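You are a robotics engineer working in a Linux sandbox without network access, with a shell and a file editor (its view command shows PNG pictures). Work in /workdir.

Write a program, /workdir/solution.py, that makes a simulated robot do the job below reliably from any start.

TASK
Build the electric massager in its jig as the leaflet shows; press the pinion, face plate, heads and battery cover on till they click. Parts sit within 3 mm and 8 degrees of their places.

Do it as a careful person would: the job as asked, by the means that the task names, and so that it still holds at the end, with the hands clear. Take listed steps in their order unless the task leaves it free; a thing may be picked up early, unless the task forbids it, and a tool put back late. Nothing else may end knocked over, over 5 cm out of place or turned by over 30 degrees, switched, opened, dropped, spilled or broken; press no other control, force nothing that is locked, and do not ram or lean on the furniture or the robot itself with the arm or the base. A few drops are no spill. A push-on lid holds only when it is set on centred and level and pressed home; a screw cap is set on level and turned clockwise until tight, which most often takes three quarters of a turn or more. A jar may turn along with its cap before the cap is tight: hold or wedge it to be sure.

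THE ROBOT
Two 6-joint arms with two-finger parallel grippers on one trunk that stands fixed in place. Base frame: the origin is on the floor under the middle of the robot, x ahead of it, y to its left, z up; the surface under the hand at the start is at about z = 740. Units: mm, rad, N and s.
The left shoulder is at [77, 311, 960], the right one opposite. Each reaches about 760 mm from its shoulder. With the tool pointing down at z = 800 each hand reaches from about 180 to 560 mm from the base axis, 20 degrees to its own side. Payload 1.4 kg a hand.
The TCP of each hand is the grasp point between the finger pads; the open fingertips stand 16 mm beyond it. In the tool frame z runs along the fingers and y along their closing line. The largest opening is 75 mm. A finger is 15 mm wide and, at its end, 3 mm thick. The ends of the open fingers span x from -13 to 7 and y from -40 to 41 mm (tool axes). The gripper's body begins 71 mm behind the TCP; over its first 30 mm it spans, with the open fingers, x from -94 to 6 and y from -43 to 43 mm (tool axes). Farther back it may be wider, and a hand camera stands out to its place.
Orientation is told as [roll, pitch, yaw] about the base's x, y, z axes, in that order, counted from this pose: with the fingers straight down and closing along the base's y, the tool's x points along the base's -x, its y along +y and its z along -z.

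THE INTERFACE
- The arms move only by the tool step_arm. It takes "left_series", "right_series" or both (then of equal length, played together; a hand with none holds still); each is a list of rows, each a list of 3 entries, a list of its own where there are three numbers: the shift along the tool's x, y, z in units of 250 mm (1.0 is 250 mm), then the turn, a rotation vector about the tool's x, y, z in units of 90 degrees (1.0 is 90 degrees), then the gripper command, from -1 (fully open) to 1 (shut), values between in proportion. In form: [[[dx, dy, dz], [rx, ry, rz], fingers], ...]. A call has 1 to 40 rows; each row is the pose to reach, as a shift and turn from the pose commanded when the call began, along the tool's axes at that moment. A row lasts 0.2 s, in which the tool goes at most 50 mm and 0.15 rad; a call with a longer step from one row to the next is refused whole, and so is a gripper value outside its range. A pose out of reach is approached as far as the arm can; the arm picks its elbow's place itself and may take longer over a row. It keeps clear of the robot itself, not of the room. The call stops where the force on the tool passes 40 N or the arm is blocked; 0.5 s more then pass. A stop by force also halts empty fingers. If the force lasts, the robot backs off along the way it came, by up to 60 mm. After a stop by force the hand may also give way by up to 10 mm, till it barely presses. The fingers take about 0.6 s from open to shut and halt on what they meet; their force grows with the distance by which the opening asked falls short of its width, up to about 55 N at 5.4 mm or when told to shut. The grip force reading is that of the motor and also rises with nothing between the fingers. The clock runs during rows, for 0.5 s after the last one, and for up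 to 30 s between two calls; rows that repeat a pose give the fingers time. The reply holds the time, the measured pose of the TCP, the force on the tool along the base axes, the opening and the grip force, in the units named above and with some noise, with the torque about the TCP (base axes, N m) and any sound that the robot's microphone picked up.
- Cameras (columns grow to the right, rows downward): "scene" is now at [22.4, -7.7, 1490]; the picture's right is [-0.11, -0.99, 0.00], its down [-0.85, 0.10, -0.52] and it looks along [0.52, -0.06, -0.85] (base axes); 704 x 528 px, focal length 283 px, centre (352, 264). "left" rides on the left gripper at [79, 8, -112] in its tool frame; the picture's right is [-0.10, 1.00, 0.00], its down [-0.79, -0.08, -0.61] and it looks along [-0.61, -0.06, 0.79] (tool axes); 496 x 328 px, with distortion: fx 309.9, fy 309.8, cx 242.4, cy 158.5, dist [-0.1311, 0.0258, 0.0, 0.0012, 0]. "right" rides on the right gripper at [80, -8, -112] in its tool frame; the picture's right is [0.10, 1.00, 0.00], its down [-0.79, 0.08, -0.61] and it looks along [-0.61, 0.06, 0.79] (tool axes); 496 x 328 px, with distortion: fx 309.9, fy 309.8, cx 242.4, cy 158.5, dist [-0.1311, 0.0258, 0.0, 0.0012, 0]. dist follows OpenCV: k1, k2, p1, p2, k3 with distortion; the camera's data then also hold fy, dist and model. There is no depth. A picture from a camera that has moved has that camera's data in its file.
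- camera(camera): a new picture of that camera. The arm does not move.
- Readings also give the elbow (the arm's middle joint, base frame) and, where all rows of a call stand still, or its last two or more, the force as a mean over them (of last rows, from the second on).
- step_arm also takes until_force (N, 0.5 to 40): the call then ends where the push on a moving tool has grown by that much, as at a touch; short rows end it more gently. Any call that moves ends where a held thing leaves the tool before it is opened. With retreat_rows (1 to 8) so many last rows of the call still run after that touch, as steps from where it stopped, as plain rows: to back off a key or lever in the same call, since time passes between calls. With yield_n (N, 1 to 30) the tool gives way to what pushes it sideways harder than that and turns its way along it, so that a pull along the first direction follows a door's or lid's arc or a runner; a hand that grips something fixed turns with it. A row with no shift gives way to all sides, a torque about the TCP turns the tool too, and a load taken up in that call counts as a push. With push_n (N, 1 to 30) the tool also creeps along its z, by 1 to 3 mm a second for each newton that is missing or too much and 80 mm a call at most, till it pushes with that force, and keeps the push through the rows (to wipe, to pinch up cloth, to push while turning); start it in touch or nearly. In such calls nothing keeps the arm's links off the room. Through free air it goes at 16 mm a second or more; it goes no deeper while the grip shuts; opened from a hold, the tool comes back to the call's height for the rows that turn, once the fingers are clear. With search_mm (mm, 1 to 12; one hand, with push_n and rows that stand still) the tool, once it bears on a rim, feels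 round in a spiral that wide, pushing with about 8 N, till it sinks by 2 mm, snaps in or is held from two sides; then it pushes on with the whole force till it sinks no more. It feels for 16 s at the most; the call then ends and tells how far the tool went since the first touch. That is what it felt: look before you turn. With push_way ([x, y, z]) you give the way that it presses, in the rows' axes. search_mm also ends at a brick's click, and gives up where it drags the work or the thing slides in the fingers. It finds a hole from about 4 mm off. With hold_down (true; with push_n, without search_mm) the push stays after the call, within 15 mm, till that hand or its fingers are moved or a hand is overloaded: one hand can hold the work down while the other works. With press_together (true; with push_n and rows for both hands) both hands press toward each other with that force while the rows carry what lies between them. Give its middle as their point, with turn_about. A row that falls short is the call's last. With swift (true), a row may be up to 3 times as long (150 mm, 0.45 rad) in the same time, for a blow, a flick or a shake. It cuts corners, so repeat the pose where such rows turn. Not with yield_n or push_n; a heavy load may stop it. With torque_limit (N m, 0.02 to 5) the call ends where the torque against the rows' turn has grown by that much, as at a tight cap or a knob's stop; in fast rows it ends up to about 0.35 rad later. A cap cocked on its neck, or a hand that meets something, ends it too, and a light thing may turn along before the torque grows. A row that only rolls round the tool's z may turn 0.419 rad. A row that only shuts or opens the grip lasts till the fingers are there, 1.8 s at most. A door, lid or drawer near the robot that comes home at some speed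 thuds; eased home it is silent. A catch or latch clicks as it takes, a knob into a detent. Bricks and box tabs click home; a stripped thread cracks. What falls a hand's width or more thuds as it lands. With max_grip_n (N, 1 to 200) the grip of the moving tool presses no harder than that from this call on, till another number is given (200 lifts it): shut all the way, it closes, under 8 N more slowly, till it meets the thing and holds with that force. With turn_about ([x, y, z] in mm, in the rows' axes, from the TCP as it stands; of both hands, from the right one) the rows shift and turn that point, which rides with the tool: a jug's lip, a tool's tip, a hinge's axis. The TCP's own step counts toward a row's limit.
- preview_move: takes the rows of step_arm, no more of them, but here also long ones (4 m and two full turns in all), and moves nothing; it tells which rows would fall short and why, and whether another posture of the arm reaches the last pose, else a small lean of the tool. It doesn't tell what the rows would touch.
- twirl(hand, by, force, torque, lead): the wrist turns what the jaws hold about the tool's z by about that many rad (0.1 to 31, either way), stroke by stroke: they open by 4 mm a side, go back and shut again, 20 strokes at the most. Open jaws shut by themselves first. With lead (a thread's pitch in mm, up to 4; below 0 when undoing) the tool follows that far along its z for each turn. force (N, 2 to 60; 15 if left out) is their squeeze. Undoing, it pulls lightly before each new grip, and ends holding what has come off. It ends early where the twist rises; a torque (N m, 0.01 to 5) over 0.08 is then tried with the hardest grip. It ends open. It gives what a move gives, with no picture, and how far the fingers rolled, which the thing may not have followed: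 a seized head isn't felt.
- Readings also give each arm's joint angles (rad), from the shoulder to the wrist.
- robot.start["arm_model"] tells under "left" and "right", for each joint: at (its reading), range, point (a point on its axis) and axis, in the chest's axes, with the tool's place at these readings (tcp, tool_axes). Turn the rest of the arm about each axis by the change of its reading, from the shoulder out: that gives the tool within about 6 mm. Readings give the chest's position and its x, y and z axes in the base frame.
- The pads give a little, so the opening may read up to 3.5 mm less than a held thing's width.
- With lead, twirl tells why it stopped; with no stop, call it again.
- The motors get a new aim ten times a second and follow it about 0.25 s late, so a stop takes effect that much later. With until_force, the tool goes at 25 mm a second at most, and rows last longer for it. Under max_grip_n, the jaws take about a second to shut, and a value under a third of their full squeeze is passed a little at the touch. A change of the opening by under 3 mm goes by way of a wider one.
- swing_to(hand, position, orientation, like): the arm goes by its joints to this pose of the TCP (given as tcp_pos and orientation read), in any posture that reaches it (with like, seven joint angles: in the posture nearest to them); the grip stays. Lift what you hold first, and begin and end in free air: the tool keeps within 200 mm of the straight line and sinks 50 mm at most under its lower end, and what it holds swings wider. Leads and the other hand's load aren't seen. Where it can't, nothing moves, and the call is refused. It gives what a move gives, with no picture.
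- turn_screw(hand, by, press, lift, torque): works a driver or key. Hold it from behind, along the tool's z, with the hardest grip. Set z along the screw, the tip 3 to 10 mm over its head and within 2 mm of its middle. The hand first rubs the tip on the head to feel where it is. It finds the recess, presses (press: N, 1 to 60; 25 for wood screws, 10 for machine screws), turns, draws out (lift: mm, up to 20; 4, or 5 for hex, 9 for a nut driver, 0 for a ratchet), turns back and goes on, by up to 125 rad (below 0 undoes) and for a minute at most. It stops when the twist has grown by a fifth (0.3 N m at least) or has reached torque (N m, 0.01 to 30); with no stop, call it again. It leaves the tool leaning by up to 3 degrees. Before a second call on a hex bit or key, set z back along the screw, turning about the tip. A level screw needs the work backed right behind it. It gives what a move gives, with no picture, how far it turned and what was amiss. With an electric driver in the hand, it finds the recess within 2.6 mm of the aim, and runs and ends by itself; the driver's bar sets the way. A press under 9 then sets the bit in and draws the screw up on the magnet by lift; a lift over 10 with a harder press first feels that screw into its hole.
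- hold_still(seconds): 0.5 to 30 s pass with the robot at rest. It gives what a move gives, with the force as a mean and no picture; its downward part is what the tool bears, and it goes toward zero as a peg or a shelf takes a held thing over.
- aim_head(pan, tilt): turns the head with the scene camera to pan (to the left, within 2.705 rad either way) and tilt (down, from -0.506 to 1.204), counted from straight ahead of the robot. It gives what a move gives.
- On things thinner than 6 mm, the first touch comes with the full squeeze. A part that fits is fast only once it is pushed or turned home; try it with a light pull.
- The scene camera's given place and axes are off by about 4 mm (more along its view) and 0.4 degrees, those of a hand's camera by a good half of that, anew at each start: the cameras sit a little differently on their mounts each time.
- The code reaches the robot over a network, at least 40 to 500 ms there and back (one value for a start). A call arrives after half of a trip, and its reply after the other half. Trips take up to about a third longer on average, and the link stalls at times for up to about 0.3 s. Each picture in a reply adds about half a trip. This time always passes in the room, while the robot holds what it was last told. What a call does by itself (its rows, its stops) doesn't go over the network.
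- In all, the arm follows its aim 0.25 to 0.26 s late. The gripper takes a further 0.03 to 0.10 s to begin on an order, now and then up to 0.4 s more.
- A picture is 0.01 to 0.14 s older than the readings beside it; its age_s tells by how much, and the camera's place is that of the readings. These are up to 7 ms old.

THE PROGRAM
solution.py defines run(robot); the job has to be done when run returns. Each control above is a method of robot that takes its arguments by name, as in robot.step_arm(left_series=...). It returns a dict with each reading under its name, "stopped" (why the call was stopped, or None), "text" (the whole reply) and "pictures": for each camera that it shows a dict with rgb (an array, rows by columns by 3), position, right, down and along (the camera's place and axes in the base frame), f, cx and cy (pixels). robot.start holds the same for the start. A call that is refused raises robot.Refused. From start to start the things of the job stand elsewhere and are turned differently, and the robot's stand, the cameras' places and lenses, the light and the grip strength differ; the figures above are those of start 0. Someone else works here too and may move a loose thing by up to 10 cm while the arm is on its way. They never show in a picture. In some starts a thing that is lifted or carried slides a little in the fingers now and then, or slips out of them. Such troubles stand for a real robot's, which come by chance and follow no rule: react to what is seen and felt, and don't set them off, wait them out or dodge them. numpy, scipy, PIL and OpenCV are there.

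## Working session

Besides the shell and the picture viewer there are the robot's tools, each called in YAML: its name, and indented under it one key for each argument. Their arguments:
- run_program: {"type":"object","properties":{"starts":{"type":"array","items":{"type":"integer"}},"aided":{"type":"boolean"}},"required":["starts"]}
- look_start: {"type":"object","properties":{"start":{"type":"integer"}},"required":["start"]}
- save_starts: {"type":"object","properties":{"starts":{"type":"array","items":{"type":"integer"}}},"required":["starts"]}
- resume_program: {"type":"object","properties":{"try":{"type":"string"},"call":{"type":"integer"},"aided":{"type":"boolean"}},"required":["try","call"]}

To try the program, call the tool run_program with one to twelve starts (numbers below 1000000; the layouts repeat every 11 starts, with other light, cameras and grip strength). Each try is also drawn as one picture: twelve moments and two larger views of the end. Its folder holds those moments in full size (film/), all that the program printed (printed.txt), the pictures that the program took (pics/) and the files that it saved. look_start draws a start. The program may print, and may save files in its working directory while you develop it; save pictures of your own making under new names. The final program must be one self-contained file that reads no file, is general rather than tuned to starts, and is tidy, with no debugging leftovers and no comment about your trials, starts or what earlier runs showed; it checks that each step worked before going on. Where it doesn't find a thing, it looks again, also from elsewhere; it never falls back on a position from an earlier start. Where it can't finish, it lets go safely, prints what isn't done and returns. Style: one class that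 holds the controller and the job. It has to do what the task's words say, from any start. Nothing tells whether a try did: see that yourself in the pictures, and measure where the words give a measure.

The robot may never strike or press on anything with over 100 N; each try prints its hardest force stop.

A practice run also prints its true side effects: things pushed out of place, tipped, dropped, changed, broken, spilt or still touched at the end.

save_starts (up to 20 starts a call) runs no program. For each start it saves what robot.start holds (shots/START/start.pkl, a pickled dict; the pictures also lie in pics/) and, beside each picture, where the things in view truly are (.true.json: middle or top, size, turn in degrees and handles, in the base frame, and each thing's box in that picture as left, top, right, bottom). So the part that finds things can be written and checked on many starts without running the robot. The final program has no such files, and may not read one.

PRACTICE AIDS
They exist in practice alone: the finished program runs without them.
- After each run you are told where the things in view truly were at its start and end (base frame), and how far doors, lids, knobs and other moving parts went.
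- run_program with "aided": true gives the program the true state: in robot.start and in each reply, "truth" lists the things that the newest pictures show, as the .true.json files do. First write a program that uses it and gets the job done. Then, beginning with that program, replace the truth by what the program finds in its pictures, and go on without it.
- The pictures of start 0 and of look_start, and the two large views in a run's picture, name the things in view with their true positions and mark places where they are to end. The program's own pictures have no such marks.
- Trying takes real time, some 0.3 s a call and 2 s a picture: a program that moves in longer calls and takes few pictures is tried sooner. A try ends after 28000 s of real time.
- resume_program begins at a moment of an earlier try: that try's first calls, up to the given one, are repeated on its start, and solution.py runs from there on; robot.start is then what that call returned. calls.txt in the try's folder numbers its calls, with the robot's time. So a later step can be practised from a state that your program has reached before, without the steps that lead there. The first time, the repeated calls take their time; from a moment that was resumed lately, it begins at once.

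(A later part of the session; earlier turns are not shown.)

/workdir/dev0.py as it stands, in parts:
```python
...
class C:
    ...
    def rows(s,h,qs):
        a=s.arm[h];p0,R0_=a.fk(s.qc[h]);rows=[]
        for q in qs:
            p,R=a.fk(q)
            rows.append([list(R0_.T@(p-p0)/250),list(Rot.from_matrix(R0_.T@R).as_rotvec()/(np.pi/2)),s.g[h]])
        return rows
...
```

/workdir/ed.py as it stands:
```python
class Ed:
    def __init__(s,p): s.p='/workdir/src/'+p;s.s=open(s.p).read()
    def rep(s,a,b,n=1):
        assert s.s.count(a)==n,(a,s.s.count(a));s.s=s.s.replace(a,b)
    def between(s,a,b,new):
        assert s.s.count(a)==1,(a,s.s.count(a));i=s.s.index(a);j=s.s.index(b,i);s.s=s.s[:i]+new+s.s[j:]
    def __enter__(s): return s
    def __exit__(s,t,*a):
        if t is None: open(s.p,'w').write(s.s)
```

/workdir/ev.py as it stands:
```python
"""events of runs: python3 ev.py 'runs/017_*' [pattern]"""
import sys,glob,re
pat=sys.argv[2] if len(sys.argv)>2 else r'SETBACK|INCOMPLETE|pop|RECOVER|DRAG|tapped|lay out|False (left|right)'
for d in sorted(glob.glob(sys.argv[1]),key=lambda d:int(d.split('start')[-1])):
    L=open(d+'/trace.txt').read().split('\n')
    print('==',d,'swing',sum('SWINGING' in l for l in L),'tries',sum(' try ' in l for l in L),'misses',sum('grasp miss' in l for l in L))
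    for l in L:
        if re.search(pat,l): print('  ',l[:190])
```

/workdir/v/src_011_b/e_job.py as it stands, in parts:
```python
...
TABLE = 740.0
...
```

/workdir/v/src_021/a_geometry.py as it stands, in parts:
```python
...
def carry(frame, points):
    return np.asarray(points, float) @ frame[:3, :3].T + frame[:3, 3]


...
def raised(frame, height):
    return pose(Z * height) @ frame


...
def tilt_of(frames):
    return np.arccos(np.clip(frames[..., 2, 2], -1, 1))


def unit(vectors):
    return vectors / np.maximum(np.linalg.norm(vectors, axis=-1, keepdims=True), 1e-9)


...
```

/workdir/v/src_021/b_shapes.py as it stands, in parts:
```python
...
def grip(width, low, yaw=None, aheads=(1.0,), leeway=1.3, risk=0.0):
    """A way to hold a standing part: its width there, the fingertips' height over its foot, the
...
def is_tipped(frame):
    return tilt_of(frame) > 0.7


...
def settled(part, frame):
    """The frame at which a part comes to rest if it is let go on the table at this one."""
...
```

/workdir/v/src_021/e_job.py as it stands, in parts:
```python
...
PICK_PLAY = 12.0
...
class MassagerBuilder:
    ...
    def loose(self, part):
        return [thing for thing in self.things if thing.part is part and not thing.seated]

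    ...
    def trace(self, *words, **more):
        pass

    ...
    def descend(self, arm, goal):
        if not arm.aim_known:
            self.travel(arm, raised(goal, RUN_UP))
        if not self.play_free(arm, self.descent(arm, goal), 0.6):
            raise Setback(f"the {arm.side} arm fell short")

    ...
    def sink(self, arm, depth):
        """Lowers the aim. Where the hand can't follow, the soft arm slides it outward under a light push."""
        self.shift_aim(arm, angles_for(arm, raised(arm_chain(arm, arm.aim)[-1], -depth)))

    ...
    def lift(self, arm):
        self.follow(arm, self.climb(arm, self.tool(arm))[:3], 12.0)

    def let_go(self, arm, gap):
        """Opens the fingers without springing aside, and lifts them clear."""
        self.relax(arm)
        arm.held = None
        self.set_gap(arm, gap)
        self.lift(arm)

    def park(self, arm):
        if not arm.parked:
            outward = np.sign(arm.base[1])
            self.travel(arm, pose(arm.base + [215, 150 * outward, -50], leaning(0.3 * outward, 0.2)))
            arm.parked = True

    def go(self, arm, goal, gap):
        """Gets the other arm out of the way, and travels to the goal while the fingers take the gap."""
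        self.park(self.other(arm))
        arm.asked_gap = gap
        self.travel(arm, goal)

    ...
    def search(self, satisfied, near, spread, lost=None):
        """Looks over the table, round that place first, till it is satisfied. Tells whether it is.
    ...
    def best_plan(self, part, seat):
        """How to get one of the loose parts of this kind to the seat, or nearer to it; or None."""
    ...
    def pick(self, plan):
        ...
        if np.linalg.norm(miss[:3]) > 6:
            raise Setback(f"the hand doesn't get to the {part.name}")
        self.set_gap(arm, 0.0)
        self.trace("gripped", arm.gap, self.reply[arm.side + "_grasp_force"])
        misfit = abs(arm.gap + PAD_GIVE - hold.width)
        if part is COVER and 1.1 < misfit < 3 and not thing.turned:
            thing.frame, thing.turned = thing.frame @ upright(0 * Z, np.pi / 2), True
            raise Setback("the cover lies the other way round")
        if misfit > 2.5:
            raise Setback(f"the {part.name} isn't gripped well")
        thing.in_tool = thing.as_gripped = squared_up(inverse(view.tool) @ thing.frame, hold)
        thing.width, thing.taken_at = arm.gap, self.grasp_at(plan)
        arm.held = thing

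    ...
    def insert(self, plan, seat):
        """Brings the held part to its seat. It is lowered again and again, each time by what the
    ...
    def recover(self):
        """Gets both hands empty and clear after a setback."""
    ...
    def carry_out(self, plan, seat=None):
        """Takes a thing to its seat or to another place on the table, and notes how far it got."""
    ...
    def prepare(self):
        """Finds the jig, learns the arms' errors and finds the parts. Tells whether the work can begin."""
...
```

```bash
cd /workdir && python3 ev.py 'runs/021_*' 'SETBACK|INCOMPLETE|pop|RECOVER|DRAG|DROP|FALLEN|lay out|False (left|right)' | cut -c1-170
```

```text
== runs/021_start48 swing 21 tries 16 misses 22
    46 t144 PLAN motor False left 24 [44.0 44.0] False [15.0 15.0] 2.2 [668.9 40.7] [430.0 40.0] [0.00 0.00] 
   275 t620 PLAN switch False right 42 [44.0 44.0] False [7.6 10.0] 2.3 [678.4 -48.2] [430.0 -540.0] [0.00 0.00] 
   325 t724 PLAN battery cover False right 56 [35.0 35.0] False [15.0 15.0] 2.4 [552.9 -662.3] [430.0 -540.0] [0.00 0.00] 
== runs/021_start52 swing 9 tries 16 misses 28
   215 t465 PLAN head False right 26 [40.0 40.0] False [4.8 6.0] 2.9 [670.0 -73.6] [370.0 20.0] [0.00 0.00] 
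   298 t641 PLAN battery False left 18 [30.0 30.0] False [13.4 14.4] 2.4 [611.6 329.6] [390.0 20.0] [0.00 0.00] 
== runs/021_start1000 swing 7 tries 16 misses 27
    56 t160 DROP motor [294.5 246.9 898.1] 
    57 t164 SETBACK dropped on purpose 
   112 t290 DROP gear [577.5 252.5 890.8] 
   113 t294 SETBACK dropped on purpose 
   207 t493 DROP head [390.3 -48.4 880.7] 
   208 t496 SETBACK dropped on purpose 
   301 t702 PLAN battery False left 42 [25.0 25.0] False [3.3 14.4] 2.8 [577.5 139.3] [350.0 -40.0] [0.00 0.00] 
   320 t752 DROP battery [344.5 -44.6 885.1] 
   321 t755 SETBACK dropped on purpose 
== runs/021_start1001 swing 0 tries 1 misses 9
    47 t130 SETBACK the motor isn't where it was 
    79 t193 DROP pinion [633.6 310.4 881.4] 
    80 t198 SETBACK dropped on purpose 
    81 t199 INCOMPLETE stopped in row 2 (left hand): the force on the tool passed its limit at 40 N (the readings are from after the stop); the commanded pose is now the 
    94 t221 SETBACK the pinion isn't gripped well 
   107 t248 INCOMPLETE stopped in row 22 (left hand): the held thing left the tool; the commanded pose is now the measured one 0.00  | stops so far: 1, the hardest at 40 
   107 t248 SETBACK the pinion slipped out 
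   107 t248 RECOVER pinion 0.00 9.7 [537.0 14.7 841.5] 
== runs/021_start1002 swing 5 tries 15 misses 39
    52 t158 DROP motor [401.4 -188.0 897.6] 
    53 t162 SETBACK dropped on purpose 
    88 t248 DROP pinion [643.1 -21.0 868.6] 
    89 t252 INCOMPLETE stopped in row 15 (right hand): the force on the tool passed its limit at 40 N (the readings are from after the stop); the commanded pose is now th
    89 t252 SETBACK the right arm was stopped on its way 
   108 t286 SETBACK the pinion isn't gripped well 
   120 t308 SETBACK the pinion isn't gripped well 
   134 t334 SETBACK the pinion isn't gripped well 
   250 t601 DROP head [434.3 -115.8 878.6] 
   251 t604 SETBACK dropped on purpose 
   344 t809 PLAN battery False left 42 [30.0 30.0] False [12.5 14.4] 2.9 [617.9 264.7] [410.0 -20.0] [0.00 0.00] 
   386 t909 DROP battery cover [502.6 -359.8 890.4] 
   387 t912 SETBACK dropped on purpose 
== runs/021_start1003 swing 4 tries 16 misses 32
    85 t198 SETBACK the gear isn't where it was 
   142 t302 PLAN gear False left 12 [50.0 50.0] False [10.3 10.8] 2.8 [727.1 376.1] [490.0 360.0] [0.00 0.00] 
   175 t364 PLAN face plate False right 16 [35.0 35.0] False [11.4 12.4] 2.8 [642.4 -97.9] [390.0 100.0] [0.00 0.00] 
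   202 t427 DROP face plate [391.8 102.0 880.0] 
   203 t430 SETBACK dropped on purpose 
   233 t491 DROP head [457.3 4.8 879.9] 
   234 t495 SETBACK dropped on purpose 
   314 t657 PLAN switch False left 42 [40.0 40.0] False [9.6 10.0] 2.0 [641.5 488.4] [490.0 360.0] [0.00 0.00] 
   319 t673 SETBACK the switch isn't where it was 
   324 t682 PLAN switch False left 42 [40.0 40.0] False [9.0 10.0] 2.0 [641.7 489.6] [490.0 360.0] [0.00 0.00] 
   346 t726 DROP switch [486.4 365.6 880.3] 
   347 t729 SETBACK dropped on purpose 
   379 t788 PLAN battery False right 18 [25.0 25.0] False [13.4 14.4] 1.1 [505.2 -55.0] [390.0 -0.00] [0.00 0.00] 
   399 t841 DROP battery [384.4 -0.96 885.2] 
   400 t845 SETBACK dropped on purpose 
   422 t886 HEARD pop 
== runs/021_start1004 swing 6 tries 14 misses 32
    49 t133 DROP motor [386.9 199.9 896.3] 
    50 t136 SETBACK dropped on purpose 
    57 t153 FALLEN motor [392.2 199.2 751.7] [0.79 0.61 -0.01] 
    57 t153 PLAN motor False left 24 [34.0 34.0] False [3.9 8.9] 2.3 [391.8 199.2] [510.0 280.0] [90.0 90.0] 
    70 t188 PLAN motor False left 24 [45.7 44.0] False [8.4 7.4] 2.3 [510.3 280.8] [508.0 298.7] [89.7 0.00] 
   110 t276 SETBACK the pinion isn't gripped well 
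   115 t285 SETBACK the pinion isn't where it was 
   122 t299 FALLEN pinion [597.8 395.0 750.8] [0.05 0.95 -0.30] 
   122 t299 PLAN pinion False left 20 [23.0 23.0] False [6.7 7.7] 2.0 [597.8 395.0] [510.0 280.0] [109.0 109.0] 
   127 t321 SETBACK the pinion isn't gripped well 
   130 t326 PLAN pinion False left 20 [34.0 35.0] False [4.7 7.3] 2.0 [601.5 393.0] [390.0 40.0] [110.0 109.0] 
   144 t355 SETBACK the pinion isn't gripped well 
   147 t359 PLAN pinion False left 20 [25.6 27.0] False [5.5 7.5] 2.0 [605.0 398.7] [510.0 280.0] [110.4 109.0] 
   150 t374 SETBACK the pinion isn't where it was 
   178 t428 DROP gear [626.8 162.9 883.3] 
   179 t433 SETBACK dropped on purpose 
   256 t582 DRAG right [-99.0 -14.3 0.00] 55.0 0.98 
   291 t671 DROP head [470.3 -47.5 875.3] 
   292 t674 SETBACK dropped on purpose 
   364 t835 PLAN switch False left 42 [40.0 40.0] False [9.1 10.0] 2.3 [699.8 248.7] [390.0 -0.01] [0.00 0.00] 
   403 t926 DROP battery [436.9 188.3 881.0] 
   404 t930 SETBACK dropped on purpose 
== runs/021_start1005 swing 10 tries 17 misses 32
    72 t218 PLAN motor False left 24 [44.0 44.0] False [15.0 15.0] 2.2 [668.5 41.6] [410.0 40.0] [0.00 0.00] 
   106 t301 SETBACK the pinion isn't where it was 
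   117 t322 DROP pinion [340.4 -191.3 883.3] 
   118 t326 SETBACK dropped on purpose 
   150 t390 DROP gear [526.1 -151.7 888.4] 
   151 t394 SETBACK dropped on purpose 
   313 t712 PLAN switch False right 42 [44.0 44.0] False [7.1 10.0] 2.3 [676.9 -50.2] [430.0 -540.0] [0.00 0.00] 
   336 t762 DROP switch [432.4 -538.1 882.5] 
   337 t766 SETBACK dropped on purpose 
   389 t859 PLAN battery cover False right 54 [35.0 35.0] False [15.0 15.0] 2.6 [544.8 -668.5] [430.0 -540.0] [0.00 0.00] 
   394 t875 SETBACK the cover lies the other way round 
   397 t880 PLAN battery cover False right 56 [35.0 35.0] False [15.0 15.0] 2.6 [548.7 -665.1] [430.0 -539.9] [0.00 0.00] 
   417 t919 DROP battery cover [428.4 -539.6 889.8] 
   418 t923 SETBACK dropped on purpose 
== runs/021_start1006 swing 5 tries 14 misses 36
    51 t143 DROP motor [331.8 245.1 897.4] 
    52 t146 SETBACK dropped on purpose 
    91 t236 DROP pinion [527.0 297.2 878.8] 
    92 t239 SETBACK dropped on purpose 
   209 t496 DROP head [456.4 59.1 873.7] 
   210 t499 SETBACK dropped on purpose 
   267 t623 FALLEN head [446.9 26.3 764.3] [0.02 -0.00 -1.00] 
   267 t623 PLAN head False right 26 [40.0 37.0] False [11.8 10.8] 2.7 [447.3 26.6] [442.7 28.3] [180.0 103.0] 
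   281 t673 PLAN head False right 26 [18.4 21.0] False [13.8 11.7] 2.1 [442.4 27.9] [370.0 -0.05] [105.6 103.0] 
   296 t721 PLAN head False left 26 [42.0 40.0] False [8.2 6.6] 2.0 [369.8 -1.7] [369.4 3.5] [106.0 24.0] 
   336 t830 PLAN switch False left 16 [25.0 25.0] False [8.9 9.9] 2.4 [566.5 394.8] [370.0 0.00] [0.00 0.00] 
   398 t970 DROP battery cover [387.2 -277.8 890.7] 
   399 t973 SETBACK dropped on purpose 
== runs/021_start1007 swing 4 tries 16 misses 32
    43 t131 lay out battery True 
    43 t131 PLAN battery False right 18 [35.0 35.0] False [0.97 14.4] 2.8 [635.9 -33.4] [490.0 -280.0] [0.00 0.00] 
    81 t217 SETBACK the pinion isn't where it was 
   180 t424 DROP face plate [356.2 -291.2 879.2] 
   181 t427 SETBACK dropped on purpose 
   209 t482 DROP head [439.4 -89.2 878.3] 
   210 t485 SETBACK dropped on purpose 
   298 t670 DROP switch [456.0 177.0 879.8] 
   299 t676 SETBACK dropped on purpose 
   304 t685 PLAN switch False left 16 [25.0 25.0] False [8.9 9.9] 2.4 [462.7 184.0] [390.0 0.00] [0.00 0.00] 
   351 t787 DROP battery [488.9 -280.0 883.6] 
   352 t790 SETBACK dropped on purpose 
   382 t855 SETBACK the cover lies the other way round 
```

```bash
cd /workdir && awk '$1>=68 && $1<=112' runs/021_start1001/trace.txt | cut -c1-220; echo; awk '$1>=100 && $1<=175' runs/021_start1004/trace.txt | cut -c1-200
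```

```text
 71 t176 rests at [0.53 -0.15 -0.07 -0.03 0.56 0.00] 0.59 
 71 t176 PLAN pinion True left 12 [25.0 25.0] 678 [9.3 5.2] 2.9 [632.4 310.2] [538.2 12.8] [0.00 0.00] 
 73 t182 sight pinion 0.77 0.33 90 [0.93 0.24 -1.7 0.01 0.01 0.96] 
 75 t185 sight pinion 0.63 0.33 87 [0.79 -3.4 0.54 -0.00 0.01 -0.30] 
 75 t185 grasp miss [0.90 -3.3 -0.26 -0.38 -0.06 0.08] 
 77 t188 sight pinion 0.62 0.33 90 [0.04 -0.05 0.32 0.03 0.03 0.11] 
 77 t188 grasp miss [-0.37 -0.41 -0.86 -0.20 0.14 0.23] 
 78 t190 gripped 9.9 55.4 
 79 t193 DROP pinion [633.6 310.4 881.4] 
 80 t198 HEARD thud 
 80 t198 SETBACK dropped on purpose 
 81 t199 INCOMPLETE stopped in row 2 (left hand): the force on the tool passed its limit at 40 N (the readings are from after the stop); the commanded pose is now the measured one 22.0  | stops so far: 1, the hardest at 
 84 t206 SYNC before left [4.0 5.4 -25.4 16.9 -1.3 7.4] 
 85 t206 SYNC after True [3.9 9.8 -9.9 6.0 -0.73 7.3]  | stops so far: 1, the hardest at 40 N
 87 t209 new pinion [624.9 307.6] 0.67 [] 
 87 t209 PLAN pinion True left 12 [25.0 25.0] 665 [9.7 5.2] 2.9 [624.9 307.6] [538.2 12.8] [0.00 0.00] 
 89 t214 sight pinion 0.70 0.33 86 [1.8 0.63 -0.07 0.02 -0.01 16.3] 
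 91 t217 sight pinion 0.64 0.33 86 [1.5 0.13 -0.88 -0.03 0.01 -0.27] 
 91 t217 grasp miss [2.1 0.37 -0.12 -0.20 -0.12 0.17] 
 93 t220 sight pinion 0.65 0.33 86 [-0.02 0.56 -0.20 -0.02 0.02 0.20] 
 93 t220 grasp miss [-0.70 1.4 -1.5 0.12 0.02 0.39] 
 94 t221 gripped 0.00 41.9 
 94 t221 SETBACK the pinion isn't gripped well 
 97 t226 PLAN pinion True left 12 [25.0 25.0] 665 [8.5 5.2] 2.9 [628.3 308.9] [538.2 12.8] [0.00 0.00] 
 99 t230 sight pinion 0.93 0.42 89 [-15.0 -7.8 -0.28 0.22 1.2 -13.6] 
101 t235 sight pinion 0.68 0.33 86 [0.18 -2.8 -0.20 0.00 -0.01 -0.06] 
101 t235 grasp miss [0.10 -4.0 -0.67 -0.23 -0.20 -0.19] 
103 t238 sight pinion 0.63 0.33 86 [-0.10 -0.24 0.30 0.40 -0.11 28.6] 
103 t238 grasp miss [1.6 0.09 2.4 -0.08 -0.34 -0.17] 
105 t241 sight pinion 0.67 0.33 89 [0.25 0.27 -0.15 0.18 -0.04 1.7] 
105 t241 grasp miss [-0.47 0.79 -0.27 -0.16 0.24 0.09] 
106 t243 gripped 9.7 54.8 
107 t248 INCOMPLETE stopped in row 22 (left hand): the held thing left the tool; the commanded pose is now the measured one 0.00  | stops so far: 1, the hardest at 40 N / stopped in row 22 (left hand): the held thing lef
107 t248 SETBACK the pinion slipped out 
107 t248 RECOVER pinion 0.00 9.7 [537.0 14.7 841.5] 
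111 t255 SYNC before left [1.3 -23.5 8.4 1.0 4.5 2.2] 
112 t256 SYNC after True [-0.73 -22.5 7.4 -1.4 0.52 -0.18]  | stops so far: 1, the hardest at 40 N

101 t259 rests at [0.25 -0.34 -0.43 0.76 0.42 -0.03] 0.58 
101 t259 PLAN pinion True left 12 [35.0 35.0] 640 [9.7 5.2] 2.8 [648.0 411.6] [586.6 14.1] [0.00 0.00] 
103 t265 sight pinion 0.73 0.33 89 [2.1 4.0 -0.07 0.05 0.04 20.5] 
105 t268 sight pinion 0.63 0.33 90 [1.7 -3.0 0.26 0.04 0.02 -0.36] 
105 t268 grasp miss [1.5 -2.0 -0.56 -0.05 -0.14 -0.05] 
107 t272 sight pinion 0.70 0.33 89 [-0.05 -0.32 -0.41 0.06 0.01 0.03] 
107 t272 grasp miss [-1.2 -0.98 -2.6 -0.03 0.41 0.13] 
109 t275 sight pinion 0.66 0.33 89 [0.07 0.05 -0.02 0.05 0.03 -0.12] 
109 t275 grasp miss [0.15 -0.35 -1.4 -0.13 -0.06 -0.15] 
110 t276 gripped 0.00 40.9 
110 t276 SETBACK the pinion isn't gripped well 
113 t281 PLAN pinion True left 12 [35.0 35.0] 617 [9.5 5.2] 2.8 [651.8 412.4] [586.6 14.1] [0.00 0.00] 
115 t285 sight pinion 0.01 0.48 83 [-2.9 -8.2 -4.7 0.02 -0.03 7.4] 
115 t285 SETBACK the pinion isn't where it was 
120 t293 odd [597.5 399.8] 0.43 0.46 108.2 
122 t299 odd [600.5 403.7] 0.61 0.46 107.5 
122 t299 FALLEN pinion [597.8 395.0 750.8] [0.05 0.95 -0.30] 
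122 t299 PLAN pinion False left 20 [23.0 23.0] False [6.7 7.7] 2.0 [597.8 395.0] [510.0 280.0] [109.0 109.0] 
124 t315 sight pinion 0.47 0.42 99 [4.4 -2.1 -0.65 -1.1 -7.8 -0.31] 
126 t320 sight pinion 0.44 0.22 100 [-0.68 -0.01 -0.91 -0.62 -0.45 1.1] 
126 t320 grasp miss [-0.58 -0.40 -1.0 0.28 0.08 0.91] 
127 t321 gripped 15.4 52.8 
127 t321 SETBACK the pinion isn't gripped well 
130 t326 PLAN pinion False left 20 [34.0 35.0] False [4.7 7.3] 2.0 [601.5 393.0] [390.0 40.0] [110.0 109.0] 
133 t341 SWINGING [0.97 0.72 0.90 -0.06 -0.19 0.06] 
134 t341 sight pinion 0.89 0.42 77 [4.1 4.6 0.79 3.5 24.2 -7.0] 
136 t346 sight pinion 0.72 0.22 72 [2.3 -1.3 0.08 -0.99 0.53 -0.83] 
136 t346 grasp miss [-0.29 -1.9 -5.2 -0.21 0.93 -0.86] 
138 t350 SWINGING [1.2 0.19 1.1 -0.11 -0.23 0.00] 
139 t350 SWINGING [-0.92 -0.41 -2.5 -0.03 0.22 0.01] 
140 t350 SWINGING [-2.7 0.18 -2.4 -0.04 0.56 0.00] 
141 t350 sight pinion 0.75 0.22 71 [-2.0 2.4 0.30 -0.28 7.3 -3.6] 
141 t350 grasp miss [-4.7 2.4 -3.5 0.08 1.1 -0.79] 
143 t353 sight pinion 0.76 0.22 66 [-1.1 0.00 -0.55 -0.23 -0.18 -0.33] 
143 t353 grasp miss [-1.3 -0.17 1.1 0.08 -0.23 -0.17] 
144 t355 gripped 15.4 53.4 
144 t355 SETBACK the pinion isn't gripped well 
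147 t359 PLAN pinion False left 20 [25.6 27.0] False [5.5 7.5] 2.0 [605.0 398.7] [510.0 280.0] [110.4 109.0] 
150 t374 sight pinion 0.13 0.42 68 [6.4 -15.4 1.6 -2.2 -9.3 -29.0] 
150 t374 new pinion [611.9 383.1] 0.80 [] 
150 t374 SETBACK the pinion isn't where it was 
153 t380 PLAN pinion True left 12 [35.0 35.0] 638 [9.7 5.2] 2.8 [611.9 383.1] [586.6 14.1] [0.00 0.00] 
155 t386 sight pinion 0.71 0.33 79 [0.05 -0.06 -1.1 0.01 0.02 29.3] 
157 t389 sight pinion 0.69 0.33 90 [0.40 -3.0 0.82 0.01 -0.01 0.52] 
157 t389 grasp miss [-0.21 -2.4 -3.1 0.11 0.09 0.01] 
159 t392 sight pinion 0.67 0.33 90 [-0.13 0.03 -0.06 0.01 0.02 -0.15] 
159 t392 grasp miss [-0.49 -0.41 -4.1 -0.12 0.34 -0.26] 
161 t395 sight pinion 0.64 0.33 87 [0.55 -0.17 -0.11 0.01 0.00 28.8] 
161 t395 grasp miss [1.8 0.79 1.3 -0.03 -0.09 0.05] 
162 t397 gripped 10.1 53.2 
164 t402 held 0.60 0.59 [-0.01 -0.01 -0.05 0.20 0.58 0.05] [0.14 0.03 -0.16 0.11 0.14 -0.05] 
164 t402 align [-0.01 0.95 23.2 -0.07 -0.20 -0.00] [0.00 0.00 0.00] 
166 t405 held 0.63 0.62 [0.21 -0.08 -0.17 0.24 0.47 -0.08] [0.15 0.04 -0.10 0.10 0.07 0.08] 
166 t405 align [0.30 0.13 12.6 0.37 0.26 0.00] [0.00 0.00 0.00] 
166 t405 try [-0.62 0.33 0.00] [0.00 0.00 0.00] 
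167 t409 lowered [2.2 -1.2 5.7] [0.00 0.20 1.6] 
168 t410 urged [1.9 -1.0 -0.15] [0.40 0.00 1.1] 
169 t412 HEARD snap 
169 t412 pressed [0.96 -0.17 -3.9] [-1.2 -0.10 7.0] 6 
169 t412 release 8.0 
172 t417 PLAN gear True left 12 [35.0 35.0] 613 [15.0 5.2] 2.8 [632.0 158.1] [604.5 32.2] [0.00 0.00] 
174 t421 sight gear 0.71 0.33 149 [3.2 0.80 -0.83 0.05 0.02 0.55] 
```

```bash
cd /workdir && cat > an22.py <<'EOF'
"""grip statistics: python3 an22.py PART runs..."""
import sys,glob,re,numpy as np
part=sys.argv[1];rows=[]
for pat in sys.argv[2:]:
  for d in sorted(glob.glob(pat)):
    L=open(d+'/trace.txt').read().split('\n');cur=None
    for i,l in enumerate(L):
        if ' PLAN ' in l:
            cur=None
            m=re.search(r'PLAN '+part+r' (True|False) (\w+) (\d+) \[([\d.]+) .*\[([-\d.]+) ([-\d.]+)\] \[([-\d.]+) ([-\d.]+)\] \[([-\d.]+) ',l)
            if m and float(m[9])<10:
                cur=dict(side=m[2],lean=float(m[4]),src=np.array([float(m[5]),float(m[6])]),n=0,dz=0)
        if cur is None: continue
        if ' sight '+part in l: cur['dz']+=float(re.search(r'\[(.*)\]',l)[1].split()[2])
        if 'grasp miss' in l: cur['miss']=np.array(list(map(float,re.search(r'\[(.*)\]',l)[1].split())));cur['n']+=1
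        if 'gripped ' in l and 'SETB' not in l and 'miss' in cur:
            base=np.array([60,300 if cur['side']=='left' else -300]);u=cur['src']-base;r=np.linalg.norm(u);u/=r
            gap=float(l.split()[3]);rest=' '.join(L[i+1:i+6])
            low=next((x for x in L[i:i+16] if 'lowered' in x),'')
            rows.append((cur['miss'][2],f"{d[5:]:16s} {cur['side'][0]} L{cur['lean']:.0f} r{r:.0f} n{cur['n']} z{cur['miss'][2]:5.1f} out{cur['miss'][:2]@u:5.1f} side{cur['miss'][:2]@[-u[1],u[0]]:5.1f} dz{cur['dz']:5.1f} gap{gap:5.1f} {'SLIP' if 'slipped' in rest else ''} {low[low.find('['):low.find(']')+1]}"));cur=None
for _,r in sorted(rows): print(r)
EOF
python3 an22.py pinion 'runs/019_*' 'runs/020_*' 'runs/021_*' 'runs/017_*' 'runs/018_*'
```

```text
021_start1002    r L35 r645 n3 z -2.1 out -1.7 side -0.2 dz  0.5 gap  0.0  
021_start1002    r L40 r642 n4 z -2.1 out -1.7 side -0.6 dz -0.5 gap  0.0  [0.03 -0.18 4.0]
021_start1001    l L25 r565 n2 z -1.5 out -0.7 side  1.4 dz -1.1 gap  0.0  
021_start1004    l L35 r598 n3 z -1.4 out  0.1 side -0.4 dz -0.2 gap  0.0  
021_start52      l L30 r533 n2 z -1.4 out  0.8 side  0.3 dz -1.5 gap 10.7  [1.2 -0.12 2.5]
020_start49      l L35 r469 n2 z -1.2 out -1.3 side -1.1 dz -1.9 gap  9.9  [0.93 -1.4 7.3]
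020_start50      l L35 r625 n2 z -1.2 out -1.3 side -0.0 dz -0.6 gap  9.9  [0.90 -0.73 4.8]
021_start1002    r L40 r660 n5 z -1.2 out -1.0 side -1.8 dz -0.5 gap  0.0  
019_start7       l L35 r613 n2 z -0.9 out  0.8 side  0.6 dz -2.1 gap 10.5  
021_start1001    l L25 r572 n2 z -0.9 out -0.4 side -0.4 dz -0.8 gap  9.9  
020_start51      l L35 r614 n2 z -0.8 out  2.0 side  1.4 dz -0.5 gap  9.9  [1.6 -1.6 6.6]
021_start1000    l L25 r516 n2 z -0.8 out  0.8 side  0.6 dz -2.2 gap 10.0  [0.95 -0.06 6.9]
020_start54      l L25 r519 n2 z -0.8 out -1.1 side -0.7 dz -0.4 gap 10.0  [-0.36 0.41 6.6]
021_start1005    r L25 r299 n1 z -0.6 out  0.7 side  1.5 dz -0.5 gap  9.9  [-0.50 -0.20 6.4]
020_start53      l L25 r359 n2 z -0.5 out -0.4 side -0.5 dz  0.1 gap 10.0  [0.82 -0.57 6.0]
019_start5       l L25 r466 n3 z -0.4 out  0.4 side  0.1 dz -4.0 gap  0.0  
020_start44      l L25 r570 n2 z -0.3 out  1.3 side -1.1 dz -3.4 gap 10.0  [2.4 -1.5 5.2]
019_start9       l L25 r362 n1 z -0.3 out -1.4 side  1.5 dz -0.0 gap  9.9  
021_start1001    l L25 r568 n3 z -0.3 out -0.5 side  0.8 dz -0.3 gap  9.7 SLIP 
020_start46      l L44 r651 n2 z -0.2 out -0.5 side -0.9 dz  1.9 gap 10.5  [-0.12 -0.78 2.7]
020_start52      l L30 r533 n2 z -0.1 out -0.3 side -0.8 dz -1.4 gap 10.0  [1.7 -1.2 4.6]
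021_start1005    r L25 r301 n2 z -0.1 out  0.9 side  0.3 dz -1.1 gap  9.9  
019_start0       l L25 r573 n3 z  0.0 out  0.9 side  1.8 dz -2.4 gap 10.0  
020_start47      l L35 r604 n2 z  0.1 out  0.3 side -0.1 dz  1.0 gap 10.7  [0.93 -1.1 4.7]
021_start1006    l L35 r471 n2 z  0.1 out  0.8 side  0.0 dz  0.5 gap 10.4  
021_start1007    l L35 r625 n2 z  0.2 out  0.1 side -0.1 dz -0.4 gap 10.0  [-0.07 0.36 3.0]
021_start1002    r L35 r641 n1 z  0.2 out -1.4 side -0.7 dz  0.0 gap 10.1  [0.03 -0.18 4.0]
021_start1006    l L35 r465 n2 z  0.6 out  0.8 side -0.2 dz -1.1 gap 10.4  [1.8 -1.4 5.8]
019_start10      l L25 r522 n1 z  0.6 out  1.0 side  0.9 dz -0.0 gap 10.5  
021_start1003    l L44 r645 n2 z  0.8 out  0.9 side  0.3 dz -0.4 gap 10.4  [1.2 -0.93 4.2]
021_start48      r L25 r302 n1 z  0.8 out -0.2 side  0.6 dz -0.5 gap 10.5  [1.2 -0.34 7.4]
020_start54      l L25 r516 n3 z  1.1 out  1.0 side -0.9 dz  0.4 gap  0.0  [-0.36 0.41 6.6]
021_start1004    l L35 r558 n3 z  1.3 out  1.9 side  0.5 dz -0.5 gap 10.1  [2.2 -1.2 5.7]
020_start45      r L40 r647 n3 z  1.4 out  2.9 side -0.0 dz -0.8 gap 10.0  [-0.92 0.12 7.2]
019_start1       r L50 r650 n2 z  1.5 out  1.2 side  1.2 dz -0.5 gap 10.4  
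021_start1002    r L40 r648 n3 z  2.0 out  2.1 side -0.4 dz -1.0 gap 10.1  
```

```bash
cd /workdir && grep -n -A22 "PLAN pinion" runs/020_start54/trace.txt | cut -c1-150 | head -34; cat rp.py; python3 rp.py -z runs/021_start1004 109 161 126 143
```

```text
41:106 t314 PLAN pinion True left 12 [25.0 25.0] 515 [8.1 5.2] 2.9 [574.1 349.4] [488.1 114.3] [0.00 0.00] 
42-108 t320 sight pinion 0.69 0.33 90 [1.3 4.6 2.8 0.01 0.01 19.0] 
43-110 t324 sight pinion 0.68 0.33 86 [1.1 -0.76 -2.3 0.03 0.06 0.25] 
44-110 t324 grasp miss [-0.22 -0.57 -4.3 0.20 0.21 0.09] 
45-112 t327 sight pinion 0.66 0.33 90 [0.06 0.19 -0.03 -0.02 -0.00 -0.62] 
46-112 t327 grasp miss [0.21 -1.2 -2.2 -0.01 0.04 -0.00] 
47-114 t331 sight pinion 0.67 0.33 88 [0.20 0.09 -0.06 -0.03 -0.02 -0.47] 
48-114 t331 grasp miss [1.1 -0.83 1.1 -0.12 -0.12 -0.25] 
49-115 t332 gripped 0.00 37.7 
50-115 t332 SETBACK the pinion isn't gripped well 
51:118 t337 PLAN pinion True left 12 [25.0 25.0] 495 [8.5 5.2] 2.9 [576.7 353.6] [488.1 114.3] [0.00 0.00] 
52-120 t343 sight pinion 0.76 0.33 90 [-3.1 -9.3 -1.3 0.03 0.03 21.5] 
53-122 t347 sight pinion 0.71 0.33 82 [-0.60 -2.3 1.3 0.00 0.01 28.8] 
54-122 t347 grasp miss [-0.70 -3.8 2.2 -0.40 0.15 -0.04] 
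55-124 t351 sight pinion 0.72 0.33 89 [-0.08 -0.21 -0.37 0.00 0.04 0.65] 
56-124 t351 grasp miss [-1.0 -0.81 -0.76 0.02 -0.02 -0.24] 
57-125 t352 gripped 10.0 54.2 
58-127 t359 held 0.64 0.63 [-0.09 -0.18 0.14 -0.20 0.09 0.46] [0.06 -0.12 0.00 -0.01 0.07 -0.46] 
59-127 t359 align [0.59 -0.96 22.0 -0.20 0.00 -0.00] [0.00 0.00 0.00] 
60-129 t362 held 0.61 0.59 [-0.22 -0.63 0.46 -0.09 0.09 -0.46] [-0.12 -0.26 0.21 0.03 0.03 0.46] 
61-129 t362 align [0.09 -0.49 11.7 -0.06 -0.20 0.00] [0.00 0.00 0.00] 
62-129 t362 try [-0.64 0.28 0.00] [0.00 0.00 0.00] 
63-130 t366 lowered [-0.36 0.41 6.6] [-0.30 -0.90 3.1] 
64-131 t367 urged [-0.10 0.35 6.4] [2.6 -1.0 7.3] 
65-132 t367 held 0.62 0.59 [-0.44 -1.1 0.83 0.10 0.03 0.41] [-0.10 -0.41 0.28 0.06 0.04 -0.41] 
66-132 t367 align [-1.0 -0.34 8.5 0.17 0.05 -0.00] [-0.63 -1.5 1.6] 
67-133 t369 try [0.16 0.44 0.00] [0.00 0.00 0.00] 
68-134 t373 lowered [0.33 0.25 0.84] [0.60 -0.20 1.8] 
69-135 t374 HEARD snap 
70-135 t374 pressed [0.35 1.4 -1.2] [-0.60 1.1 7.2] 6 
71-135 t374 release 8.0 
72-138 t380 PLAN gear True left 12 [25.0 25.0] 328 [15.0 5.2] 3.0 [582.0 252.7] [506.1 132.4] [0.00 0.00] 
73-140 t386 sight gear 0.71 0.33 147 [0.58 -0.14 -0.61 -0.03 -0.02 -0.08] 
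"""helpers: picture of record n"""
from devwrap import *
def recs(folder): return list(records(folder))
def pic(R,n):
    while R[n][0]!='camera': n+=1
    name,kw,r=R[n];return r['pictures'][kw['camera']]
def show(folder,ns,cols=3,path='/workdir/v/m.png',scale=1.0,crop=(0,0,704,528)):
    import mont
    R=recs(folder);ims=[]
    for n in ns:
        im=np.ascontiguousarray(np.asarray(pic(R,n)['rgb'],np.uint8)[::-1,::-1,::-1][crop[1]:crop[3],crop[0]:crop[2]]);cv2.putText(im,str(n),(3,14),0,0.5,(0,255,255),1);ims.append(cv2.resize(im,None,fx=scale,fy=scale))
    mont.mont(ims,path,cols,flip=False)
if __name__=='__main__':
    z=sys.argv[1]=='-z';a=sys.argv[1+z:]
    show(a[0],[int(x) for x in a[1:]],*((4,'/workdir/v/m.png',1.6,(140,128,360,328)) if z else ()))
```

View /workdir/v/m.png

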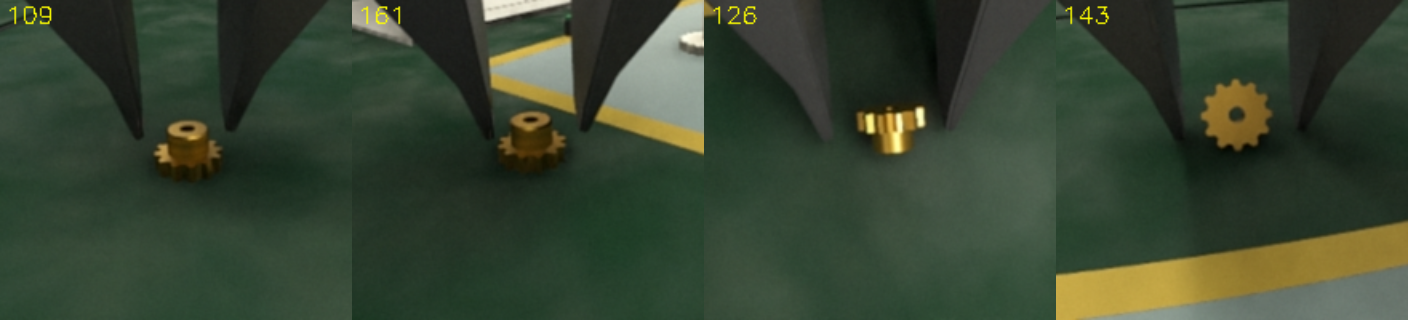

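```bash
cd /workdir && grep -h -H "slipped out\|left the tool" runs/0{17,18,19,20,21}_*/trace.txt | cut -c1-130; grep -H RECOVER runs/0{17,18,19,20,21}_*/trace.txt | cut -c1-130; for p in motor gear head switch battery 'battery cover' 'face plate'; do echo "== $p"; python3 an22.py "$p" 'runs/020_*' 'runs/021_*' | awk '{g=$0; sub(/.*gap/,"",g); split(g,a," "); z=$0; sub(/.* z/,"",z); sub(/out.*/,"",z); printf "%s/%s ", z+0, a[1]}'; echo; done; python3 rp.py -z runs/020_start54 114 124
```

```text
runs/017_start42/trace.txt:363 t866 INCOMPLETE stopped in row 40 (right hand): the held thing left the tool; the commanded pose is
runs/017_start42/trace.txt:363 t866 SETBACK the battery cover slipped out 
runs/017_start43/trace.txt: 55 t167 INCOMPLETE stopped in row 12 (left hand): the held thing left the tool; the commanded pose is 
runs/017_start43/trace.txt: 55 t167 SETBACK the motor slipped out 
runs/019_start9/trace.txt:124 t364 INCOMPLETE stopped in row 9 (left hand): the held thing left the tool; the commanded pose is no
runs/019_start9/trace.txt:124 t364 SETBACK the motor slipped out 
runs/020_start48/trace.txt: 53 t164 INCOMPLETE stopped in row 11 (left hand): the held thing left the tool; the commanded pose is 
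runs/020_start48/trace.txt: 53 t164 SETBACK the motor slipped out 
runs/020_start51/trace.txt: 58 t156 INCOMPLETE stopped in row 11 (right hand): the held thing left the tool; the commanded pose is
runs/020_start51/trace.txt: 58 t156 SETBACK the motor slipped out 
runs/021_start1001/trace.txt:107 t248 INCOMPLETE stopped in row 22 (left hand): the held thing left the tool; the commanded pose i
runs/021_start1001/trace.txt:107 t248 SETBACK the pinion slipped out 
runs/017_start37/trace.txt:350 t788 RECOVER battery 40.8 40.8 [441.1 -343.0 823.4] 
runs/017_start37/trace.txt:374 t841 RECOVER battery 40.8 40.8 [440.7 -344.1 812.4] 
runs/017_start37/trace.txt:429 t950 RECOVER battery cover 55.0 55.0 [442.1 -340.7 841.7] 
runs/017_start37/trace.txt:458 t1000 RECOVER battery cover 55.0 55.0 [441.0 -353.6 840.2] 
runs/017_start37/trace.txt:480 t1040 RECOVER battery cover 55.0 55.0 [441.9 -340.8 841.8] 
runs/017_start37/trace.txt:502 t1079 RECOVER battery cover 55.0 55.0 [441.8 -340.3 839.6] 
runs/017_start37/trace.txt:524 t1119 RECOVER battery cover 55.0 55.0 [441.5 -342.1 840.1] 
runs/017_start37/trace.txt:547 t1158 RECOVER battery cover 55.0 55.0 [440.5 -341.1 839.1] 
runs/017_start37/trace.txt:575 t1207 RECOVER battery cover 55.0 55.0 [442.2 -340.7 844.1] 
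runs/017_start37/trace.txt:603 t1257 RECOVER battery cover 55.0 55.0 [440.9 -341.3 842.7] 
runs/017_start37/trace.txt:625 t1297 RECOVER battery cover 55.0 55.0 [442.7 -339.9 840.8] 
runs/017_start37/trace.txt:648 t1336 RECOVER battery cover 55.0 55.0 [442.4 -340.3 841.4] 
runs/017_start42/trace.txt:363 t866 RECOVER battery cover 0.00 54.7 [499.3 0.64 896.0] 
runs/017_start42/trace.txt:384 t919 RECOVER battery cover 54.7 54.7 [496.2 48.0 836.4] 
runs/017_start42/trace.txt:473 t1119 RECOVER battery cover 54.7 54.7 [493.4 34.7 826.0] 
runs/017_start42/trace.txt:501 t1187 RECOVER battery cover 54.7 54.7 [497.3 48.4 845.9] 
runs/017_start42/trace.txt:572 t1366 RECOVER battery cover 52.7 52.7 [476.7 38.6 825.7] 
runs/017_start42/trace.txt:645 t1550 RECOVER battery cover 52.7 52.7 [478.9 36.2 824.6] 
runs/017_start42/trace.txt:669 t1612 RECOVER battery cover 54.7 54.7 [497.5 46.7 845.4] 
runs/017_start42/trace.txt:739 t1792 RECOVER battery cover 52.7 52.7 [475.1 39.4 826.7] 
runs/017_start42/trace.txt:808 t1969 RECOVER battery cover 52.7 52.7 [477.6 37.4 827.5] 
runs/017_start42/trace.txt:837 t2041 RECOVER battery cover 54.7 54.7 [495.4 46.5 844.1] 
runs/017_start43/trace.txt: 55 t167 RECOVER motor 0.00 22.4 [344.7 232.6 906.8] 
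runs/019_start9/trace.txt:124 t364 RECOVER motor 0.00 22.3 [478.7 296.5 888.3] 
runs/020_start48/trace.txt: 53 t164 RECOVER motor 0.00 22.3 [603.6 18.9 916.3] 
runs/020_start51/trace.txt: 58 t156 RECOVER motor 0.00 22.6 [435.6 21.6 896.9] 
runs/020_start52/trace.txt:439 t931 RECOVER battery cover 55.0 55.0 [539.8 -13.7 810.7] 
runs/021_start1001/trace.txt:107 t248 RECOVER pinion 0.00 9.7 [537.0 14.7 841.5] 
== motor
-1.3/22.4 -1.2/22.3 -1.1/22.2 -1.1/22.2 -0.9/22.4 -0.9/22.3 -0.7/22.5 -0.7/22.3 -0.7/22.3 -0.6/22.2 -0.6/22.4 -0.5/22.4 -0.5/22.4 -0.3/22.6 -0.2/22.3 -0.2/22.5 -0.1/22.2 0/22.2 0/22.4 0/22.3 0.2/22.4 0.2/22.4 0.3/22.5 0.4/22.2 0.4/22.3 0.5/22.4 0.6/22.4 1.3/22.3 
== gear
-2.5/10.7 -2.4/10.6 -2.1/10.8 -2.1/10.9 -1.8/10.8 -1.8/10.7 -1.8/10.7 -1.7/10.7 -1.5/10.7 -1.4/10.7 -1.4/10.9 -1.3/10.5 -1.3/10.5 -1.2/10.8 -1.2/10.7 -1.2/10.8 -1/10.8 -1/10.5 -1/10.8 -0.9/10.9 -0.9/10.9 -0.9/10.9 -0.9/10.8 -0.9/10.6 -0.9/10.7 -0.8/10.8 -0.7/10.8 -0.7/10.5 -0.7/10.9 -0.7/10.9 -0.5/10.7 -0.5/10.7 -0.5/10.7 -0.5/10.8 -0.4/10.9 -0.2/10.5 -0.2/10.8 -0.2/10.9 -0.2/10.9 -0.2/10.7 -0.2/10.7 -0.2/10.9 -0.1/10.7 -0.1/10.7 0/10.6 0/10.9 0.1/10.7 0.1/10.7 0.1/10.8 0.1/10.8 0.1/10.5 0.1/10.9 0.2/10.8 0.2/10.8 0.2/10.7 0.3/10.8 0.3/10.8 0.5/10.9 0.5/11.0 0.5/10.8 0.5/10.9 0.6/10.8 0.7/10.8 0.7/10.7 0.7/10.7 0.7/10.8 0.8/11.0 0.9/10.8 1/10.9 1/10.8 1.1/11.0 1.1/10.9 1.4/10.8 1.6/10.7 1.6/10.9 1.7/10.8 1.8/10.8 1.9/10.9 1.9/10.4 2.1/10.8 2.6/11.0 
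== head
-1.6/24.8 -1.5/24.5 -1.5/24.6 -1.5/24.6 -1.5/24.6 -1.5/24.8 -1.3/24.8 -1.3/24.6 -1.2/24.5 -1.2/24.8 -1.2/24.5 -1.1/24.8 -1.1/24.9 -1.1/24.9 -1/24.8 -1/24.4 -0.9/24.7 -0.9/24.9 -0.9/24.6 -0.9/24.9 -0.9/24.8 -0.9/24.4 -0.9/24.6 -0.8/24.6 -0.8/24.7 -0.8/24.6 -0.8/24.4 -0.5/24.3 -0.5/24.6 -0.4/24.4 -0.4/24.8 -0.4/24.9 -0.4/24.7 -0.4/24.8 -0.4/24.7 -0.3/24.6 -0.3/24.6 -0.3/24.5 -0.3/24.8 -0.2/24.6 -0.2/24.8 -0.2/24.8 -0.2/24.5 -0.2/24.6 -0.2/24.6 -0.1/24.8 -0.1/24.6 -0.1/24.4 -0.1/24.6 0.1/24.4 0.1/24.8 0.1/24.5 0.2/24.8 0.2/24.8 0.3/24.5 0.3/24.6 0.3/24.8 0.3/24.8 0.3/24.6 0.4/24.5 0.4/24.7 0.4/24.5 0.4/25.0 0.4/24.9 0.5/24.5 0.5/24.4 0.5/25.0 0.5/25.0 0.5/24.6 0.6/24.9 0.6/24.6 0.7/24.5 0.7/24.7 0.7/24.6 0.7/24.8 0.8/24.6 0.8/24.4 1/24.5 1.1/24.8 1.1/24.6 1.1/24.6 1.2/24.8 1.4/24.4 1.4/24.6 1.6/24.7 1.9/24.8 
== switch
-1.3/40.6 -1.2/14.8 -1.1/40.6 -1/40.7 -0.9/14.8 -0.9/14.6 -0.7/14.7 -0.7/14.7 -0.7/40.6 -0.7/14.8 -0.6/40.6 -0.4/14.7 -0.4/14.8 -0.2/14.8 -0.2/14.7 -0.2/14.7 -0.1/40.6 0/14.6 0/40.6 0.1/14.7 0.4/14.7 0.6/14.7 0.6/40.7 0.7/14.6 0.7/14.8 0.8/14.7 0.8/14.8 0.8/14.8 1/40.6 1.2/14.7 1.6/14.8 1.6/14.8 
== battery
-1.7/16.7 -1.7/40.6 -1.5/40.8 -1.4/16.7 -1.4/40.8 -1.4/16.8 -1.1/16.8 -0.8/16.6 -0.7/40.8 -0.6/40.7 -0.4/40.8 -0.4/40.8 -0.3/40.7 -0.2/40.8 -0.2/40.8 -0.1/40.8 -0.1/40.6 0/40.6 0/40.8 0/40.8 0.1/40.7 0.1/16.8 0.2/40.8 0.3/40.9 0.3/40.8 0.3/16.8 0.4/40.8 0.6/40.9 0.6/16.8 0.7/16.6 0.8/40.8 1/16.8 1.2/40.8 1.6/40.8 1.9/16.6 
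== battery cover
-1.7/55.0 -1.5/54.8 -1.2/55.0 -1.2/54.7 -1.1/55.0 -1/55.0 -0.7/55.0 -0.7/53.0 -0.5/55.0 -0.5/55.0 -0.4/55.0 -0.4/54.8 -0.3/54.9 -0.2/53.0 -0.2/54.8 -0.1/55.0 -0.1/53.1 0/55.0 0.2/54.9 0.3/53.1 0.5/54.7 0.6/55.0 1/55.0 1/54.9 1.2/54.9 1.6/52.9 
== face plate
-1.8/14.4 -1.6/14.3 -1.1/14.4 -0.9/14.4 -0.7/14.2 -0.4/14.5 -0.3/14.2 0.1/14.3 0.2/14.3 0.2/14.4 0.2/14.4 0.3/14.4 0.4/14.4 0.5/14.5 0.6/14.4 0.8/14.4 0.8/14.4 0.8/14.3 0.9/14.6 0.9/14.4 0.9/14.2 0.9/14.5 1.1/14.2 
```

View /workdir/v/m.png

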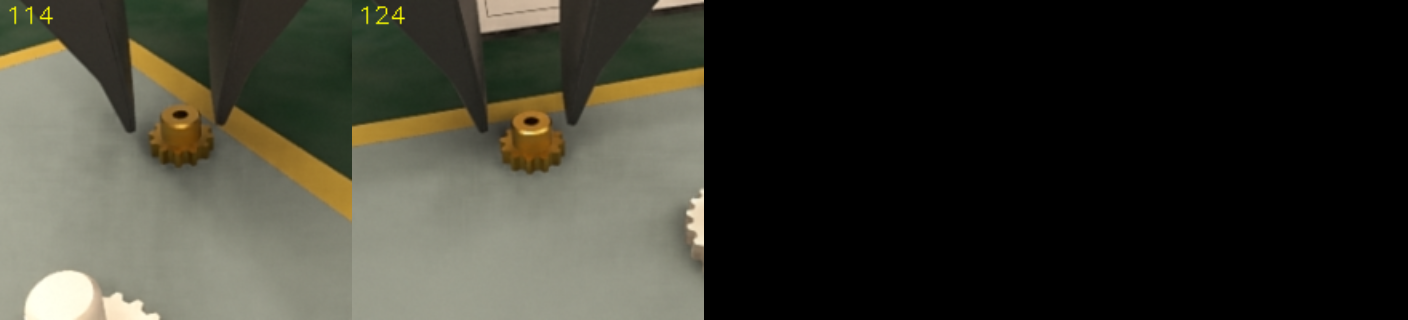

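```bash
cd /workdir && python3 - <<'EOF'
from ed import Ed
with Ed('e_job.py') as e:
    e.rep("        if misfit > 2.5:\n","        if misfit > 2.5 + 2 * is_tipped(thing.frame):\n")
EOF
cat >> devwrap.py <<'EOF'
class GripTest(Dev):
    """grips the pinion at many depths"""
    cur=None
    def set_gap(s,arm,gap):
        if gap==0 and s.cur is not None:
            tool=s.tool(arm);f=s.cur.frame;ahead=unit(tool[:3,2]*[1,1,0]);d=carry(tool,FINGER_APEX)-f[:3,3]
            super().set_gap(arm,gap)
            s.trace('GRIP',np.degrees(np.pi-tilt_of(tool)),d@ahead,d@np.cross(Z,ahead),d[2],f[2,3]-TABLE,arm.gap)
        else: super().set_gap(arm,gap)
    def build(s):
        rng=np.random.default_rng(int(os.getcwd().split('start')[-1]));s.prepare()
        for k in range(22):
            try:
                if not s.search(lambda:s.loose(PINION),s.last_seen,90,PINION): break
                s.tried=[];s.cur=thing=s.loose(PINION)[0]
                PINION.grips=[grip(12,rng.uniform(3.3,7.8),aheads=(rng.uniform(0.5,6.5),),leeway=2.2)]
                plan=s.best_plan(PINION,s.jig@PINION.seats[0])
                if not plan: continue
                if is_tipped(thing.frame): s.cur=None;s.carry_out(plan);continue
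                s.pick(plan);arm=plan.arm;s.lift(arm);s.trace('LIFTED',arm.gap)
                s.descend(arm,raised(thing.taken_at,1));s.sink(arm,3)
                thing.frame=settled(thing.part,s.tool(arm)@thing.in_tool);s.let_go(arm,thing.width+PICK_PLAY)
            except Setback as e: s.trace('SETBACK',e);s.recover()
        for arm in s.arms: s.park(arm)
EOF
cat > solution.py <<'EOT'
import sys,os
sys.path.insert(0,'/workdir')
import devwrap
def run(robot):
    devwrap.go(robot,devwrap.GripTest)
EOT
```

```text
(no output)
```

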